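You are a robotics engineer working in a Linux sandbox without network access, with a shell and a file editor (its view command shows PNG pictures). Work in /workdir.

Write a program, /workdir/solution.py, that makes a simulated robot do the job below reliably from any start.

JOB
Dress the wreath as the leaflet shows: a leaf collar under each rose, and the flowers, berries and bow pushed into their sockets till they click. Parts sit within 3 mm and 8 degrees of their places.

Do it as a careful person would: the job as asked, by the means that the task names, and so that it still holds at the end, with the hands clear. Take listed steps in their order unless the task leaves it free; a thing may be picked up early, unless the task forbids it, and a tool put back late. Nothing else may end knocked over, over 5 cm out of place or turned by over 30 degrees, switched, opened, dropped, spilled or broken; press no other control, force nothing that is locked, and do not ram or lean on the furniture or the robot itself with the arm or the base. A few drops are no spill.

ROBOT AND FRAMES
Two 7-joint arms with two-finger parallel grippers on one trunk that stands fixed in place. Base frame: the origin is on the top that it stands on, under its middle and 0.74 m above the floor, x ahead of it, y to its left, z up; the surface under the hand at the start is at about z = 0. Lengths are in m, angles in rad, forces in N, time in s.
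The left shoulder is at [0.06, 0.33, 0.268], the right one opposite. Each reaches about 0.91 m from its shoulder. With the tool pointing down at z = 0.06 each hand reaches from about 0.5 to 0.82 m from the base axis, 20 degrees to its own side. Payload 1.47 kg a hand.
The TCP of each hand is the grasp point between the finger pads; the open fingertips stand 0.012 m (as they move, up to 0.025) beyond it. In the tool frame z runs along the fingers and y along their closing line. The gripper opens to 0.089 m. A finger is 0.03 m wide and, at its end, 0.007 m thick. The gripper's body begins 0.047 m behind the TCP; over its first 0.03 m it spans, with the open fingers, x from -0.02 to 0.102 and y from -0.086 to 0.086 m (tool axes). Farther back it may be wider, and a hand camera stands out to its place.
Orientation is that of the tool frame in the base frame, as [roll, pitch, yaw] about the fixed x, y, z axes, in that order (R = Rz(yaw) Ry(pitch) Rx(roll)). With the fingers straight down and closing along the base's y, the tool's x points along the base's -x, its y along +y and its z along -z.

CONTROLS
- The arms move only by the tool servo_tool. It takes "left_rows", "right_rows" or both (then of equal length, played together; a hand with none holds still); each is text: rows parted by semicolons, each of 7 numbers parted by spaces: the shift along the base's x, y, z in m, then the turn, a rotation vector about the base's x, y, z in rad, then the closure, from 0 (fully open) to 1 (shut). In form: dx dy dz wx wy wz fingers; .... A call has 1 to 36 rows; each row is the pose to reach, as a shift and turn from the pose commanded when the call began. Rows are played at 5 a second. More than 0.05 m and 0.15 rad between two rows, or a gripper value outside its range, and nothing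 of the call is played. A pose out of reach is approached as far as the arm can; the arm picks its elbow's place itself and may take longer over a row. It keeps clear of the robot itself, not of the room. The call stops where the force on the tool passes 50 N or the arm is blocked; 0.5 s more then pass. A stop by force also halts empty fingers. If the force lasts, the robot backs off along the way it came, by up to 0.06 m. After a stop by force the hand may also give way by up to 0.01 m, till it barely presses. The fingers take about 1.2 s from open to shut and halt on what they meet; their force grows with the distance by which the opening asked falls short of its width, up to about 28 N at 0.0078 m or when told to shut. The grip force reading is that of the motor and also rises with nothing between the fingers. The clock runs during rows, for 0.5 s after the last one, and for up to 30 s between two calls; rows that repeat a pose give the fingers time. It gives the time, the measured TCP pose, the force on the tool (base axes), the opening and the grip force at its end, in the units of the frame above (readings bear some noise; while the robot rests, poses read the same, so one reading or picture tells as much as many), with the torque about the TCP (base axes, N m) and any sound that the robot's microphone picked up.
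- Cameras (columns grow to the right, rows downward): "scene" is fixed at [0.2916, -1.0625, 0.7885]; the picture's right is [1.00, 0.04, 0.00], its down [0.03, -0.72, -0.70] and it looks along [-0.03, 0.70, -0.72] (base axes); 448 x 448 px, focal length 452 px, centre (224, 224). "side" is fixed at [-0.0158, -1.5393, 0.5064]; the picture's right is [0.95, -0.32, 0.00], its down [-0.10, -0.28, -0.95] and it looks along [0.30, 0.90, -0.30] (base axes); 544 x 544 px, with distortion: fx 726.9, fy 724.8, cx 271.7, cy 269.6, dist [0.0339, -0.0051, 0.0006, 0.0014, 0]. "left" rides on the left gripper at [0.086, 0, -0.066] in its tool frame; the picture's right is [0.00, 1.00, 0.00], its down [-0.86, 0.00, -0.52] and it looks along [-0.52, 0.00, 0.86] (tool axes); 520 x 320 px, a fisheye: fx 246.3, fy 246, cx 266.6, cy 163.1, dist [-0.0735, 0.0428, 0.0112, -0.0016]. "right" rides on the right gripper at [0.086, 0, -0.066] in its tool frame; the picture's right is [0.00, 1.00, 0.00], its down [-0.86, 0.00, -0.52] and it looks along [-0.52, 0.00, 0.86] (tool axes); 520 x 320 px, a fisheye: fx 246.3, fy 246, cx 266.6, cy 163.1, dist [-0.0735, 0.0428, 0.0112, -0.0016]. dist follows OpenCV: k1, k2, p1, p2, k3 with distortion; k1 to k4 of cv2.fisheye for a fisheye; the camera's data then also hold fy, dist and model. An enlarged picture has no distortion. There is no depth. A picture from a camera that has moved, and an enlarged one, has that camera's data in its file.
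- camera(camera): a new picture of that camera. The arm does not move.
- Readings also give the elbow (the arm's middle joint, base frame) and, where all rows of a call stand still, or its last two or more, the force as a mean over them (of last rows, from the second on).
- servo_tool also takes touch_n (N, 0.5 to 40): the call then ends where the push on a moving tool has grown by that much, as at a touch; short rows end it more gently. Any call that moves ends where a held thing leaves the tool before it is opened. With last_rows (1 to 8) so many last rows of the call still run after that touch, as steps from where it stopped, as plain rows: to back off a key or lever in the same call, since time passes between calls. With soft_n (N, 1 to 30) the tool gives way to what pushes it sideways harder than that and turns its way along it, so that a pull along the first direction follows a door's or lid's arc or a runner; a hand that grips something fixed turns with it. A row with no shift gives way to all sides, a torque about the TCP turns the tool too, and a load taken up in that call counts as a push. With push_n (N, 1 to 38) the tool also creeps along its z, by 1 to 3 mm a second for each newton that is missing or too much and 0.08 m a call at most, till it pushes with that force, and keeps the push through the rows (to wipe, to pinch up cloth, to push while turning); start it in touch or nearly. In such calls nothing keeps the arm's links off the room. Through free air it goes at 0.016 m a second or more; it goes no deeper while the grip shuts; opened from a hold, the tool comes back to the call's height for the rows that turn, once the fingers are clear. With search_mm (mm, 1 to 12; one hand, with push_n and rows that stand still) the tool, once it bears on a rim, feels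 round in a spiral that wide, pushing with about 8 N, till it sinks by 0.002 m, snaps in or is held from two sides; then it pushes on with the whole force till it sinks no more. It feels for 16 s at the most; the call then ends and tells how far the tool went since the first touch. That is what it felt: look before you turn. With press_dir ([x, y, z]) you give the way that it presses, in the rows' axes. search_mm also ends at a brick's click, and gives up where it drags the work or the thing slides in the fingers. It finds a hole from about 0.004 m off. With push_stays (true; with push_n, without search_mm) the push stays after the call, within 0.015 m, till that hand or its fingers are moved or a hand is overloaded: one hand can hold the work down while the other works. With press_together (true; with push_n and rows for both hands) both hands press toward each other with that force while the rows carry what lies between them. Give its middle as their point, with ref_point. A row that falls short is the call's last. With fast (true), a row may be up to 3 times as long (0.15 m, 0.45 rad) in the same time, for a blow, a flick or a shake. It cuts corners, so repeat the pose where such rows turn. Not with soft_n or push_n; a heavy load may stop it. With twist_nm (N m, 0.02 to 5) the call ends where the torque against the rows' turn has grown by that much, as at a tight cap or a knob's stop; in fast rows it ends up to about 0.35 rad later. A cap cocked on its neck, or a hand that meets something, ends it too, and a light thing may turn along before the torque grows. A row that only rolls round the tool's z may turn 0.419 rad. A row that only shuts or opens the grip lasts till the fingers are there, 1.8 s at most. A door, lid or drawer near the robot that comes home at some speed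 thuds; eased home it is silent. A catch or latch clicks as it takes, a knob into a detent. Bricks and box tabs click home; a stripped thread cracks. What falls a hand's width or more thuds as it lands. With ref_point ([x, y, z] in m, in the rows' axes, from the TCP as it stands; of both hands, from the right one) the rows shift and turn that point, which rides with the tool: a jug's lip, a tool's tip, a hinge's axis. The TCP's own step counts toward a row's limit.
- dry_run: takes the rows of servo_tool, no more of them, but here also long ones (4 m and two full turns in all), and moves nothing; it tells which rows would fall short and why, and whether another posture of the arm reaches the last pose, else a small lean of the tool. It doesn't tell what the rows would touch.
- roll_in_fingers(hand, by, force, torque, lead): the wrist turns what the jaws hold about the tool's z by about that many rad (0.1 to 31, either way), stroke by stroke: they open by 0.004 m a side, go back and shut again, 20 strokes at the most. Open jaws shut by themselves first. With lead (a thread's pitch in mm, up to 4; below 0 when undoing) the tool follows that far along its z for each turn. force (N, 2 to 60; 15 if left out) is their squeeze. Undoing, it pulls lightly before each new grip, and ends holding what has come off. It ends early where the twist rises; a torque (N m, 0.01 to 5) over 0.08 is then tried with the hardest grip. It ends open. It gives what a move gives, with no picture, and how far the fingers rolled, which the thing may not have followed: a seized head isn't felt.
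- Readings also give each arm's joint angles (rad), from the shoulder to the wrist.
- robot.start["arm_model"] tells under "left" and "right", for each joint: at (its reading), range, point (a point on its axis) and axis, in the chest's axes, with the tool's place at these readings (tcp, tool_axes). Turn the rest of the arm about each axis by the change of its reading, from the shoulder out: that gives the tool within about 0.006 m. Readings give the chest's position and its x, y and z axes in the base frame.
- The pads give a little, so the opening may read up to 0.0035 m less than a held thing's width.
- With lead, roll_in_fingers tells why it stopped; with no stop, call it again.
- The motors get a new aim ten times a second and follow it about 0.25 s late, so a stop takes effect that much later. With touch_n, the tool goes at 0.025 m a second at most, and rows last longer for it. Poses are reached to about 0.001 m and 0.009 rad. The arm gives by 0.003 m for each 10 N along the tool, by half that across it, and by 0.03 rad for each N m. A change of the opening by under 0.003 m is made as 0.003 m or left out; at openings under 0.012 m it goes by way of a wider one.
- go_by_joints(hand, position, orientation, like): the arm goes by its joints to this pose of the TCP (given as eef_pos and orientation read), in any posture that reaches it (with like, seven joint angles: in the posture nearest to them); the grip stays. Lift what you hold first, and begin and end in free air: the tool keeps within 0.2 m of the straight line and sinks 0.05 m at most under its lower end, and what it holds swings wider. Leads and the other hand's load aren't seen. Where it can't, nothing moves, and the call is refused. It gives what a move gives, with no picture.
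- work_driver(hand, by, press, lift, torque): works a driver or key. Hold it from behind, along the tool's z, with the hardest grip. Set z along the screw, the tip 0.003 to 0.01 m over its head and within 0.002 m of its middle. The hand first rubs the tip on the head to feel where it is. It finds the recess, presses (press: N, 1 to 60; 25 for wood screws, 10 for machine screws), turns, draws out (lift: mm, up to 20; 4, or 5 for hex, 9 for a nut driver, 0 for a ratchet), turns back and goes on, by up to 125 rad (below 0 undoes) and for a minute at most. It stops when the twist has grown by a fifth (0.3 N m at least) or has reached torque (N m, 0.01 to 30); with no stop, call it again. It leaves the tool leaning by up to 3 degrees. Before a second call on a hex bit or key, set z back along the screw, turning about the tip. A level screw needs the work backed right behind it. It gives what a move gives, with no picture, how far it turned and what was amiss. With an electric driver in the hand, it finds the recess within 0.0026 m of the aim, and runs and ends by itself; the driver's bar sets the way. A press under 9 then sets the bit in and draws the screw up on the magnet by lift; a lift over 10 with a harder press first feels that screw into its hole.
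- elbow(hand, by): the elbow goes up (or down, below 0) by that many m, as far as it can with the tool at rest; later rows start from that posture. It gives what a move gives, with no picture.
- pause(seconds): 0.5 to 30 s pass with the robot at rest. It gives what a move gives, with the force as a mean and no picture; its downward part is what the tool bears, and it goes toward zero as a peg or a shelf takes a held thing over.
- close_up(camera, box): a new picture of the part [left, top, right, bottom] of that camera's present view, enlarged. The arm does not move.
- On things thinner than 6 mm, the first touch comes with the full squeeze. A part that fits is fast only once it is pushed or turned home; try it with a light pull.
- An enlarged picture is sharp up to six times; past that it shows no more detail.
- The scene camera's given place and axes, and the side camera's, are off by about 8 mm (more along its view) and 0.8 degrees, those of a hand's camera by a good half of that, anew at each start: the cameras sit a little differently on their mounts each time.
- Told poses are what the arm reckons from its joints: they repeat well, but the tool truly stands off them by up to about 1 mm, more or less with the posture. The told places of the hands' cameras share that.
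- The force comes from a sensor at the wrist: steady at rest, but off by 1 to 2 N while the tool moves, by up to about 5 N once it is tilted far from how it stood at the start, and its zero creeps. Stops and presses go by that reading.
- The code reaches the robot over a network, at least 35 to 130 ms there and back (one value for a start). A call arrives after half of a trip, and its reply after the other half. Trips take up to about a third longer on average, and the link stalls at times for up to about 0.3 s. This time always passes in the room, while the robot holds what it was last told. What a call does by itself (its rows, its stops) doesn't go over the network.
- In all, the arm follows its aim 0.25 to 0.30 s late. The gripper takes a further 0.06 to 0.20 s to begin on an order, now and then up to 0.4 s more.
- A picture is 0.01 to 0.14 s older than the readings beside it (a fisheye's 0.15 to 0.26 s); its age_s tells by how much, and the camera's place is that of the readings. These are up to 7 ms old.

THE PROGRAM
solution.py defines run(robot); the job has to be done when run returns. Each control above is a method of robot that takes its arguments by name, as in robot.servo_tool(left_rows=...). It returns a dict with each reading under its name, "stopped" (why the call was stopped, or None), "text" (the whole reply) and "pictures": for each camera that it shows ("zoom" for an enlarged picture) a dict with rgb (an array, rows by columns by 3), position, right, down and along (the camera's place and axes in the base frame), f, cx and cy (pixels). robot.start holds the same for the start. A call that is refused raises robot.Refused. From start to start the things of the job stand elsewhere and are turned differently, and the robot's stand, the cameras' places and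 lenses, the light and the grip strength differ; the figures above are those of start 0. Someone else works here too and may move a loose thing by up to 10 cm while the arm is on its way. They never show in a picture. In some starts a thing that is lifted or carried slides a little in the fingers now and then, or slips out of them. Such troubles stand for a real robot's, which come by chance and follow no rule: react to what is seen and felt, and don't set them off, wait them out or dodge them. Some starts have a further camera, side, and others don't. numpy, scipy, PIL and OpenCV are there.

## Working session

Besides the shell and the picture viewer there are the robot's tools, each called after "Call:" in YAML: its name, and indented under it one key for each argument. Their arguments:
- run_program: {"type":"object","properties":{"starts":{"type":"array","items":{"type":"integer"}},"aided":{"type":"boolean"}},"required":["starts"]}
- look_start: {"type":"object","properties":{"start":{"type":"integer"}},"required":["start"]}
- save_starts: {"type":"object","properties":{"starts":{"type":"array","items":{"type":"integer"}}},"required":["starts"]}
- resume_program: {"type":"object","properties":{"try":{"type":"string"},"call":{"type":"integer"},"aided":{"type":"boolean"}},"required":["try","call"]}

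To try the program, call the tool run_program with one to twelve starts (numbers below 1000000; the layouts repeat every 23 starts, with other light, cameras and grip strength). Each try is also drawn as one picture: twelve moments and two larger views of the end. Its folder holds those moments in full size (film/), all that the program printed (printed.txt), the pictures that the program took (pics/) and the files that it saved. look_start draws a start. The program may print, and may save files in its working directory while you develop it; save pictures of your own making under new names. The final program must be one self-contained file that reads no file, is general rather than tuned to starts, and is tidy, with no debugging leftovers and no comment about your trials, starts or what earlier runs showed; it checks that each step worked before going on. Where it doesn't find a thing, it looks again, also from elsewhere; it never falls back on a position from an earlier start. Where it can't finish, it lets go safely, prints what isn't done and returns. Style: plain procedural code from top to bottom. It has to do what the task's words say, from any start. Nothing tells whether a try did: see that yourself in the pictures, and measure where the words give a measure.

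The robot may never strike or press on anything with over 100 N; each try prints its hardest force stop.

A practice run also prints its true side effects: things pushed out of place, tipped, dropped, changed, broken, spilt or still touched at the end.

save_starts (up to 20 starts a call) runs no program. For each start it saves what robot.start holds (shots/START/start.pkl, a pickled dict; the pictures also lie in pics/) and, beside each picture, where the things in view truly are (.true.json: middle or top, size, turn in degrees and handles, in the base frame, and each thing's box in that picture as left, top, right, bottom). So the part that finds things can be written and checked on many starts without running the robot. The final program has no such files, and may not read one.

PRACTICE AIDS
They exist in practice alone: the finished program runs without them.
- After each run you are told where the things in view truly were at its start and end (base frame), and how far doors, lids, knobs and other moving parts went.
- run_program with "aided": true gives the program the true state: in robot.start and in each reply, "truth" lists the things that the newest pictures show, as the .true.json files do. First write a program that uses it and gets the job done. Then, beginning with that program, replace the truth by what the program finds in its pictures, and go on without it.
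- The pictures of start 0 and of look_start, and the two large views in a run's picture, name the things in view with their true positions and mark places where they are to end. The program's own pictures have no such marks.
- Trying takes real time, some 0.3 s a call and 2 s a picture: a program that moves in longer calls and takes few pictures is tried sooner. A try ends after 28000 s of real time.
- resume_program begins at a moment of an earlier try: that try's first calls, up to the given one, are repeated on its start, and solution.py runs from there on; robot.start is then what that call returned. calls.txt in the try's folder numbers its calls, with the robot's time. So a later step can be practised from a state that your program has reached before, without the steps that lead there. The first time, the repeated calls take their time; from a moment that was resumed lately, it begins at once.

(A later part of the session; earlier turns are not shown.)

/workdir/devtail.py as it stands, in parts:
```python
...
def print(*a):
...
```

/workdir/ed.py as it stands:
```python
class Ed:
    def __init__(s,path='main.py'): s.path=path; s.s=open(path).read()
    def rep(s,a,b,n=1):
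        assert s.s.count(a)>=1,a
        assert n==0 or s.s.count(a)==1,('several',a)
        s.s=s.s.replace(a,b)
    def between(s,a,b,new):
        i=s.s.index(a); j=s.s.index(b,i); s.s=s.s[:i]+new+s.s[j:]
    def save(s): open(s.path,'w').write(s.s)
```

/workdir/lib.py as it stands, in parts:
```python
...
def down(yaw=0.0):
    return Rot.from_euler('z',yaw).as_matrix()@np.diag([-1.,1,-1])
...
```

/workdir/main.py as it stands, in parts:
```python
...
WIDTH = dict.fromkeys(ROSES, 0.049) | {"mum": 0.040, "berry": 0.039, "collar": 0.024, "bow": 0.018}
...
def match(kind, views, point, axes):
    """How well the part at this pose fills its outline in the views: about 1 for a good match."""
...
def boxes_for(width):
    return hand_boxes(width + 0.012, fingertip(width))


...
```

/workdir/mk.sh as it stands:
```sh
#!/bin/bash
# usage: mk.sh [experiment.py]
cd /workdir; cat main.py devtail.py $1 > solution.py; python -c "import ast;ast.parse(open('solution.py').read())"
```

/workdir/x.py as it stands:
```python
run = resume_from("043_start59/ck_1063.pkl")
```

```bash
cd /workdir && cut -c1-200 runs/044_start59/out.txt; cat r1.txt | cut -c1-220; echo 'run = resume_from("043_start57/ck_955.pkl")' > x.py; ./mk.sh x.py
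```

```text
#1063 berry [375.8  74.2  26.7] 90deg 1.09 0
#1066    sight 11 [0.1 1.5 0. ]
#1075    look right ['berry [375.9  74.1  26.6] 90deg 1.05']
#1078    grasp lean 20 askew 70 room 8.6
#1081    check 0.96 [0.5 1.  0. ]
#1082    reached [0.  0.5 0.1]
#1083    width 0.0384 [-0.4, 0.3, 0.5]
#1092    laid down, lean 63, tilt 7, height 1.7
#1094 berry [310.1  30.1  28.2] 0deg 1.00 0
#1099    sight 11 [0.6 1.6 0. ]
#1108    look right ['berry [364.4   9.6  23.2] 176deg 1.46']
#1108 berry [364.4   9.6  23.2] 176deg 1.46 0
#1111    sight 11 [0.1 1.3 0. ]
#1120    look right ['berry [364.6   9.3  22.4] 179deg 1.63']
#1124    grasp lean 29 askew 150 room 5.5
#1127    check 1.41 [ 2.5 -0.5  0. ]
#1128    reached [ 0.3 -0.7 -0.4]
#1129    width 0.0389 [-0.2, -0.2, 0.8]
#1137    laid down, lean 63, tilt 87, height -2.9
#1139 berry [350.1  30.2  28.2] 0deg 1.00 0
#1144    sight 11 [0.7 1.5 0. ]
#1153    look right ['berry [374.8  21.4  22.8] 179deg 1.46']
#1156    grasp lean 29 askew 150 room 6.0
#1159    check 1.41 [1.5 0.5 0. ]
#1160    reached [-0.1 -0.1 -0.5]
#1161    width 0.0389 [-0.2, 0.0, 0.7]
#1169    laid down, lean 63, tilt 87, height -2.9
#1171 berry [330.1  70.1  28.2] 0deg 1.00 0
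#1176    sight 11 [0.2 1.7 0. ]
#1185    look right ['berry [328.3  72.   27. ] 90deg 1.11']
#1188    grasp lean 20 askew 70 room 9.2
#1191    check 0.95 [-1.  -0.5  0. ]
#1192    reached [-0.4  0.2  0.4]
#1193    width 0.0389 [-0.9, -0.6, 3.3]
#1201    laid down, lean 63, tilt 7, height 2.2
#1203 berry [310.1  10.1  28.2] 0deg 1.00 1
#1208    sight 11 [0.6 1.6 0. ]
#1217    look right ['berry [321.    7.5  25.6] 48deg 1.00']
#1220    grasp lean 8 askew 40 room 7.5
#1222    reached [-0.5 -0.2 -0.3]
#1223    width 0.0389 [-0.1, 0.3, 0.5]
#1234    measured berry moved [-0.9 -0.1  0.1] turned [-1. -5. -1.] contrast [0.52 0.48 0.8 ] aside [-0.75 -1.  ]
#1239    socket 11 lean 45
#1240    probe 4 height 2.0 False
#1241    probe 11 height 0.3 True
#1243 berry in socket 11 at 1972 s
#1246 left over []
039_start39 22 23 ['cream [43.9 13.6 12. ] 0deg 0.61']
039_start40 24 24 []
039_start41 22 23 ['cream [21.4 31.6 12. ] 0deg 0.62']
039_start42 23 23 []
039_start43 22 22 []
039_start44 23 24 ['cream [ 14.9 -40.   12. ] 0deg 0.57']
039_start45 22 25 ['cream [ 546.1 -718.9   12. ] 0deg 0.72', 'cream [ 28.6 -34.9  12. ] 0deg 0.59', 'cream [33.1 20.6 12. ] 0deg 0.58']
039_start46 22 24 ['cream [ 19.2 -37.4  12. ] 0deg 0.59', 'cream [28.2  7.6 12. ] 0deg 0.56']
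039_start47 23 23 []
039_start49 23 23 []
043_start50 21 21 []
043_start51 21 21 []
043_start52 21 21 []
043_start53 21 21 []
043_start54 22 23 ['cream [28.7 29.7 12. ] 0deg 0.64']
043_start55 23 23 []
043_start56 22 22 []
043_start57 24 25 ['cream [20.5 31.4 12. ] 0deg 0.59']
043_start58 22 24 ['cream [30.1 25.2 12. ] 0deg 0.69', 'cream [ 37.6 -25.8  12. ] 0deg 0.62']
043_start59 21 21 []
043_start60 23 23 []
043_start61 23 24 ['cream [22.3 26.6 12. ] 0deg 0.62']
```

Call:
resume_program:
  try: "043_start57"
  call: 955

```text
start 57: the program ran to its end; ended at 1683 s after 106 calls; force stops 0; side effects: none; picture: runs/045_start57/film.png
truly, at the start (base frame, m): leaf collar middle [0.22, 0.04, 0.016], turned -90.0 degrees; leaf collar middle [0.137, 0.195, 0.013], turned 17.0 degrees; leaf collar middle [0.319, 0.065, 0.016], turned 85.0 degrees; leaf collar middle [0.341, 0.213, 0.016], turned 140.0 degrees; leaf collar middle [0.496, 0.085, 0.016], turned 39.0 degrees; leaf collar middle [0.491, 0.231, 0.014], turned -42.0 degrees; yellow mum middle [0.19, -0.07, 0.031], turned -90.0 degrees; purple rose middle [0.465, -0.49, 0.034], turned -90.0 degrees; berry pick middle [0.257, -0.485, 0.031], turned -175.0 degrees; pink rose middle [0.523, -0.699, 0.023], turned 20.0 degrees; yellow mum middle [0.431, -0.017, 0.029], turned 157.0 degrees; cream rose middle [0.306, -0.718, 0.023], turned -157.0 degrees; berry pick middle [0.524, -0.493, 0.022], turned 87.0 degrees; cream rose middle [0.188, -0.674, 0.032], turned 127.0 degrees; yellow mum middle [0.381, -0.455, 0.029], turned -130.0 degrees; pink rose middle [0.36, -0.536, 0.032], turned 0.0 degrees
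truly, at the end (base frame, m): leaf collar middle [0.368, -0.365, 0.036], turned -101.0 degrees; leaf collar middle [0.449, -0.187, 0.036], turned 15.0 degrees; leaf collar middle [0.262, -0.351, 0.036], turned -92.0 degrees; leaf collar middle [0.263, -0.13, 0.036], turned 99.0 degrees; leaf collar middle [0.45, -0.294, 0.036], turned 51.0 degrees; leaf collar middle [0.369, -0.116, 0.036], turned -42.0 degrees; yellow mum middle [0.417, -0.339, 0.051], turned 111.0 degrees; purple rose middle [0.262, -0.351, 0.054], turned -102.0 degrees; berry pick middle [0.314, -0.369, 0.053], turned 145.0 degrees; pink rose middle [0.369, -0.116, 0.054], turned -28.0 degrees; yellow mum middle [0.223, -0.312, 0.051], turned 112.0 degrees; cream rose middle [0.45, -0.187, 0.054], turned 65.0 degrees; berry pick middle [0.314, -0.112, 0.053], turned -77.0 degrees; cream rose middle [0.45, -0.294, 0.054], turned 4.0 degrees; yellow mum middle [0.223, -0.169, 0.051], turned -173.0 degrees; pink rose middle [0.369, -0.365, 0.054], turned -23.0 degrees
#1061 left over []
```

```bash
cd /workdir && python - <<'EOF'
from ed import Ed
e=Ed()
e.rep('''low = {"collar": 0.45, "mum": 0.42, "berry": 0.42, "cream": 0.55}''','''low = {"collar": 0.45, "mum": 0.42, "berry": 0.42}''')
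e.rep('''collars, and small or pale heads that lie upside down, low down.''','''collars, and small heads that lie upside down, low down.''')
e.save()
import glob,re,collections
R=collections.defaultdict(list)
for f in sorted(glob.glob('runs/0[2-4]*/out.txt')):
    L=open(f).read().split('\n'); kind=None
    for i,l in enumerate(L):
        m=re.match(r'#\d+ (\w+) \[',l)
        if m: kind=m.group(1)
        m=re.search(r'laid down, lean (\d+), tilt (\d+)',l)
        if m and kind not in('collar','bow'):
            for l2 in L[i+1:i+40]:
                if '   look' in l2:
                    c=[(d,s) for k,xyz,d,s in re.findall(r"(\w+) \[([^]]*)\] (\d+)deg ([\d.]+)",l2) if k==kind and float(xyz.split()[1])>-60 and float(s)>.5]
                    if c: R['rose' if kind in('pink','purple','cream') else kind].append((int(m.group(2)),int(c[0][0]))); break
for k,v in R.items(): print(k,sorted(v))
EOF
```

```text
rose [(98, 47)]
berry [(7, 162), (7, 179), (7, 179), (87, 89), (87, 138), (87, 162), (87, 178), (87, 179), (87, 179)]
mum [(3, 7), (6, 52), (7, 51), (10, 50), (10, 52), (10, 52), (12, 52), (20, 51), (24, 50), (28, 51), (28, 51), (29, 51), (29, 51)]
```

```bash
cd /workdir && cat > t_ld.py <<'EOF'
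import glob,re,collections,sys
R=collections.defaultdict(list)
for f in sorted(glob.glob(sys.argv[1])):
    L=open(f).read().split('\n'); kind=None
    for i,l in enumerate(L):
        m=re.match(r'#\d+ (\w+) \[',l)
        if m: kind=m.group(1)
        m=re.search(r'laid down, lean (\d+), tilt (\d+)',l)
        if m and kind not in('collar','bow'):
            for l2 in L[i+1:i+40]:
                if '   look' in l2:
                    c=[(d,s) for k,xyz,d,s in re.findall(r"'(\w+) \[([^]]*)\] (\d+)deg ([\d.]+)",l2) if k==kind and float(xyz.split()[1])>-60 and float(s)>.5]
                    if c: R['rose' if kind in('pink','purple','cream') else kind].append((int(m.group(2)),int(c[0][0]))); break
for k,v in R.items(): print(k,sorted(v))
EOF
python t_ld.py 'runs/0[2-4]*/out.txt'; sed -n '/^def lay_down/,/^# ---/p' main.py
```

```text
rose [(0, 1), (0, 1), (0, 2), (1, 1), (1, 1), (1, 1), (1, 2), (1, 2), (1, 50), (2, 0), (2, 1), (2, 2), (2, 47), (3, 1), (3, 48), (7, 49), (12, 48), (13, 48), (16, 46), (17, 49), (22, 49), (74, 83), (87, 79), (87, 80), (87, 82), (87, 83), (98, 47)]
berry [(7, 47), (7, 48), (7, 48), (7, 48), (7, 49), (7, 50), (7, 162), (7, 176), (7, 178), (7, 178), (7, 179), (7, 180), (18, 49), (25, 50), (37, 49), (37, 49), (37, 49), (37, 50), (37, 50), (37, 51), (37, 51), (37, 51), (47, 49), (47, 51), (47, 51), (57, 50), (57, 52), (67, 50), (67, 51), (79, 132), (87, 87), (87, 88), (87, 88), (87, 88), (87, 88), (87, 88), (87, 88), (87, 89), (87, 89), (87, 90), (87, 178), (87, 178), (87, 179), (99, 89), (103, 90), (124, 135)]
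mum [(0, 8), (0, 52), (1, 2), (1, 2), (1, 50), (1, 51), (2, 3), (2, 6), (2, 6), (2, 7), (2, 8), (2, 8), (2, 50), (2, 50), (2, 50), (2, 51), (2, 52), (2, 52), (3, 2), (3, 7), (3, 8), (6, 52), (7, 48), (7, 51), (7, 52), (10, 7), (10, 8), (10, 49), (12, 52), (20, 51), (24, 51), (28, 8), (28, 51), (28, 52), (29, 51), (29, 52), (57, 52), (67, 53), (78, 99), (87, 51)]
def lay_down(hand):
    """Puts the held part on a free place of the board, as nearly upright as the hand can lean.

    The place and the turn differ from time to time, so that a grip which was barred need not be barred again.
    """
    world["laid"] += 1
    held, stands, way = world["held"][hand], [], 2.4 * world["laid"]
    boxes = boxes_for(WIDTH[held["kind"]])
    for lean, sideways in itertools.product(np.arange(-1.1, 1.11, 0.1), (0, 0.15, -0.15, 0.4, -0.4, 0.7, -0.7)):
        tool = facing(0, lean) @ turn([sideways, 0, 0])
        part_low, hand_low = (corners(held) @ tool[2]).min(), box_corners(boxes, 0, tool)[..., 2].min()
        low = min(part_low, hand_low - 0.004)
        cost = np.arccos(np.clip(tool[2] @ held["axes"][:, 2], -1, 1)) + 40 * (part_low - low) + 0.1 * abs(sideways)
        if lean_of(tool) < MOST_LEAN + 0.01 and part_low - low < 0.025:
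            stands += [(cost - 0.04 * np.cos(spin - way), low, turn(UP * spin) @ tool) for spin in circle(24)]
    places = kit(plane(np.array([0, 0.29, BOARD_TOP]), (0.1, 0.06), 0.02).reshape(-1, 3))
    favoured = kit([0, 0.28, 0] + 0.03 * heading(way))
    taken = [part["point"] for part in world["parts"]] + [world["origin"]]
    for _ in range(4):
        space = np.min([apart(places, point) for point in taken], 0)
        place = places[np.argmax(np.minimum(space, 0.12) - 0.1 * apart(places, favoured))]
        taken.append(place)
        options = [(cost, place - tool @ held["point"] * [1, 1, 0] - low * UP, tool) for cost, low, tool in stands]
        for point, tool in itertools.islice(choices(hand, options, boxes, obstacles(place, world["parts"]), 0.002), 40):
            if travel(hand, point + 0.03 * UP, tool, [(point, tool), (backed_off(point, tool), tool)]):
                follow(hand, point - 0.003 * UP, tool, step=0.003, touch_n=3)
                print("   laid down, lean %.0f, tilt %.0f, height %.1f" % (np.degrees(lean_of(tool)), np.degrees(np.arccos(np.clip(tool[2] @ held["axes"][:, 2], -1, 1))), 1000 * (pose(hand)[0] - point)[2]))
                if holds(hand) and pose(hand)[0][2] < point[2] + 0.015:
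                    let_go(hand, WIDTH[held["kind"]])
                    world["parts"].append(held | {"point": place + 0.02 * UP, "axes": np.eye(3), "score": 1})
            if not holds(hand):
                return
            if world["now"]["stopped"]:
                break


# ---------------------------------------------------------------- fitting a part to the wreath
```

```bash
cd /workdir && python - <<'EOF'
from ed import Ed
e=Ed()
e.rep('''    The place and the turn differ from time to time, so that a grip which was barred need not be barred again.
''','''    A berry pick is laid aslant, as it rests by itself: stood upright, it could topple and roll onto its head.
    The place and the turn differ from time to time, so that a grip which was barred need not be barred again.
''')
e.rep('''    boxes = boxes_for(WIDTH[held["kind"]])
    for lean, sideways''','''    boxes, slant = boxes_for(WIDTH[held["kind"]]), 0.8 * (held["kind"] == "berry")
    for lean, sideways''')
e.rep('''        cost = np.arccos(np.clip(tool[2] @ held["axes"][:, 2], -1, 1)) + 40 * (part_low - low) + 0.1 * abs(sideways)
''','''        tilt = np.arccos(np.clip(tool[2] @ held["axes"][:, 2], -1, 1))
        cost = abs(tilt - slant) + 40 * (part_low - low) + 0.1 * abs(sideways)
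''')
e.save()
EOF
awk 'length>120 && !/print/{print FNR": "length}' main.py; echo 'run = resume_from("043_start59/ck_1063.pkl")' > x.py; ./mk.sh x.py; cut -c1-120 runs/045_start57/out.txt | grep -v "sight\|check\|reached\|width"
```

```text
964: 150
1104: 121
1270: 123
#955 berry [ 569.1 -570.6   15.7] 178deg 1.67 0
#967    look right ['berry [ 569.4 -570.9   15.1] 179deg 1.69']
#970    grasp lean 29 askew 150 room 7.1
#984    laid down, lean 63, tilt 87, height -2.9
#986 berry [309.6  69.8  29.5] 0deg 1.00 0
#1000    look right ['berry [312.1  67.3  28.4] 88deg 1.13']
#1003    grasp lean 18 askew 70 room 8.1
#1016    laid down, lean 63, tilt 7, height 1.4
#1018 berry [329.9   9.9  29.5] 0deg 1.00 0
#1031    look right ['berry [343.1   7.   27.7] 50deg 0.99']
#1034    grasp lean 30 askew 20 room 7.7
#1051    measured berry moved [ 0.8 -0.5  1.3] turned [-1.  1.  0.] contrast [0.6  0.67 0.66] aside [ 3.5  -0.25]
#1054    socket 11 lean 21
#1055    probe 4 height 0.7 False
#1056    probe 11 height -0.3 True
#1058 berry in socket 11 at 1676 s
#1061 left over []
```

Call:
resume_program:
  try: "043_start59"
  call: 1063

```text
start 59: the program ran to its end; ended at 1784 s after 73 calls; force stops 0; side effects: none; picture: runs/046_start59/film.png
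truly, at the start (base frame, m): leaf collar middle [0.194, 0.05, 0.016], turned -26.0 degrees; leaf collar middle [0.15, 0.18, 0.015], turned 8.0 degrees; leaf collar middle [0.33, 0.04, 0.016], turned -56.0 degrees; leaf collar middle [0.33, 0.152, 0.016], turned -39.0 degrees; leaf collar middle [0.44, 0.04, 0.016], turned -22.0 degrees; leaf collar middle [0.491, 0.181, 0.016], turned -42.0 degrees; yellow mum middle [0.19, -0.07, 0.031], turned -90.0 degrees; purple rose middle [0.305, -0.54, 0.032], turned -82.0 degrees; berry pick middle [0.338, -0.601, 0.03], turned -47.0 degrees; pink rose middle [0.508, -0.574, 0.023], turned -119.0 degrees; yellow mum middle [0.47, -0.07, 0.031], turned -90.0 degrees; cream rose middle [0.509, -0.708, 0.023], turned 138.0 degrees; berry pick middle [0.224, -0.69, 0.031], turned 27.0 degrees; cream rose middle [0.38, -0.57, 0.034], turned -91.0 degrees; yellow mum middle [0.195, -0.618, 0.029], turned 116.0 degrees; pink rose middle [0.415, -0.458, 0.032], turned 145.0 degrees
truly, at the end (base frame, m): leaf collar middle [0.45, -0.292, 0.036], turned -28.0 degrees; leaf collar middle [0.368, -0.114, 0.036], turned 104.0 degrees; leaf collar middle [0.262, -0.35, 0.036], turned -22.0 degrees; leaf collar middle [0.449, -0.185, 0.036], turned -38.0 degrees; leaf collar middle [0.368, -0.363, 0.036], turned -19.0 degrees; leaf collar middle [0.261, -0.129, 0.036], turned -49.0 degrees; yellow mum middle [0.222, -0.167, 0.051], turned 96.0 degrees; purple rose middle [0.262, -0.349, 0.054], turned -116.0 degrees; berry pick middle [0.314, -0.368, 0.053], turned 79.0 degrees; pink rose middle [0.368, -0.114, 0.054], turned -145.0 degrees; yellow mum middle [0.223, -0.311, 0.051], turned 142.0 degrees; cream rose middle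 [0.449, -0.185, 0.054], turned 72.0 degrees; berry pick middle [0.461, -0.238, 0.053], turned -91.0 degrees; cream rose middle [0.449, -0.292, 0.054], turned -127.0 degrees; yellow mum middle [0.416, -0.141, 0.051], turned 114.0 degrees; pink rose middle [0.369, -0.363, 0.054], turned 22.0 degrees
#1136 left over []
```

```bash
cd /workdir && python - <<'EOF'
from ed import Ed
e=Ed()
e.rep('''    options = [(cost + 5 * sum(axes[:, 2] @ way > 0.93 for way in barred), point, axes) for cost, point, axes in options]
''','''    options = [(cost + 5 * sum(tool[:, 2] @ way > 0.93 for way in barred), tcp, tool) for cost, tcp, tool in options]
''')
e.rep('''    """Picks the part up for the socket. None if the hand has no way to it, else whether it worked."""''',
'''    """Picks the part up for the socket. None if the hand has no way to it, else whether it worked.

    A way in which the fingers did not get to the part is noted, and others are tried first.
    """''')
e.save()
EOF
python su.py 043_start51 043_start52 043_start54 043_start58 043_start60 043_start61 2>&1 | cut -c1-190 | head -40; grep -c '!!!' runs/043*/out.txt | grep -v ':0'; grep -h "no grip\|heavy" runs/043*/out.txt | wc -l; ./mk.sh; df -h /workdir | tail -1
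```

```text
== 043_start51
#233 collar [464 232 12 ] 0deg 0.66 0 | Lle G 10/0/8.2 socket 10 lean 0 p4:13.7 p4:15.1 p4:-1.2 collar in socket 10 at 431 s
== 043_start52
#161 collar [349 127 12 ] 0deg 0.78 0 | Lle G 1/0/6.8 socket 12 lean 0 p4:15.3 p4:14.2 p4:14.9 p4:15.3 p4:-0.4 collar in socket 12 at 307 s
#533 purple [ 309 -616 34 ] 83deg 0.90 0 | Lri G 35/50/8.6 M[-0.1 -0.2 2.8][ 0 -3 0]c0.44 laid down, lean 52, tilt 1, -1.8
== 043_start54
#128 collar [456 92 12 ] 0deg 0.78 0 | Lri G 0/0/4.9 socket 6 lean 0 p4:14.3 p4:16.0 p4:14.9 p4:-0.9 collar in socket 6 at 260 s
#271 cream [ 379 -577 34 ] 0deg 0.75 0 | Lri G 1/0/11.6
#348 pink [ 385 -450 34 ] 0deg 0.84 0 | Lri G 1/0/10.9 lost the pink [ 0.381 -0.449 0.089] Lri
#591 pink [ 342 -462 33] 84deg 0.43 0 | Lri G 32/50/6.5 M[-0.9 0.5 2.2][-1 6 1]c0.36 laid down, lean 34, tilt 22, -0.9
== 043_start58
#97 collar [492 32 12 ] 0deg 0.79 0 | Lri G 0/0/6.5 socket 4 lean 0 p4:14.7 p4:15.7 p4:15.0 p4:-0.6 collar in socket 4 at 200 s
#168 collar [219 152 12 ] 0deg 0.77 0 | 
#275 cream [ 309 -714 34 ] 0deg 0.85 0 | Lri G 2/0/14.4 no grip 0.0
#561 cream [ 301 -748 24] 75deg 0.87 0 | Lri G 33/50/7.8 M[1.5 0. 1.8][-1 3 1]c0.71 laid down, lean 40, tilt 12, -1.1
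== 043_start60
#634 berry [ 241 -599 24] 131deg 0.86 0 | Lri G 11/143/8.0 laid down, lean 23, tilt 124, 0.1
#666 berry [309 69 29] 0deg 1.00 0 | Lri G 15/120/7.0 laid down, lean 63, tilt 57, 0.6
== 043_start61
#879 bow [ 145 -579 35] 33deg 1.32 0 | Lri G 34/0/10.0 laid down, lean 0, tilt 0, -0.1
5
/dev/vda        252G   12G   70G  14% /
```

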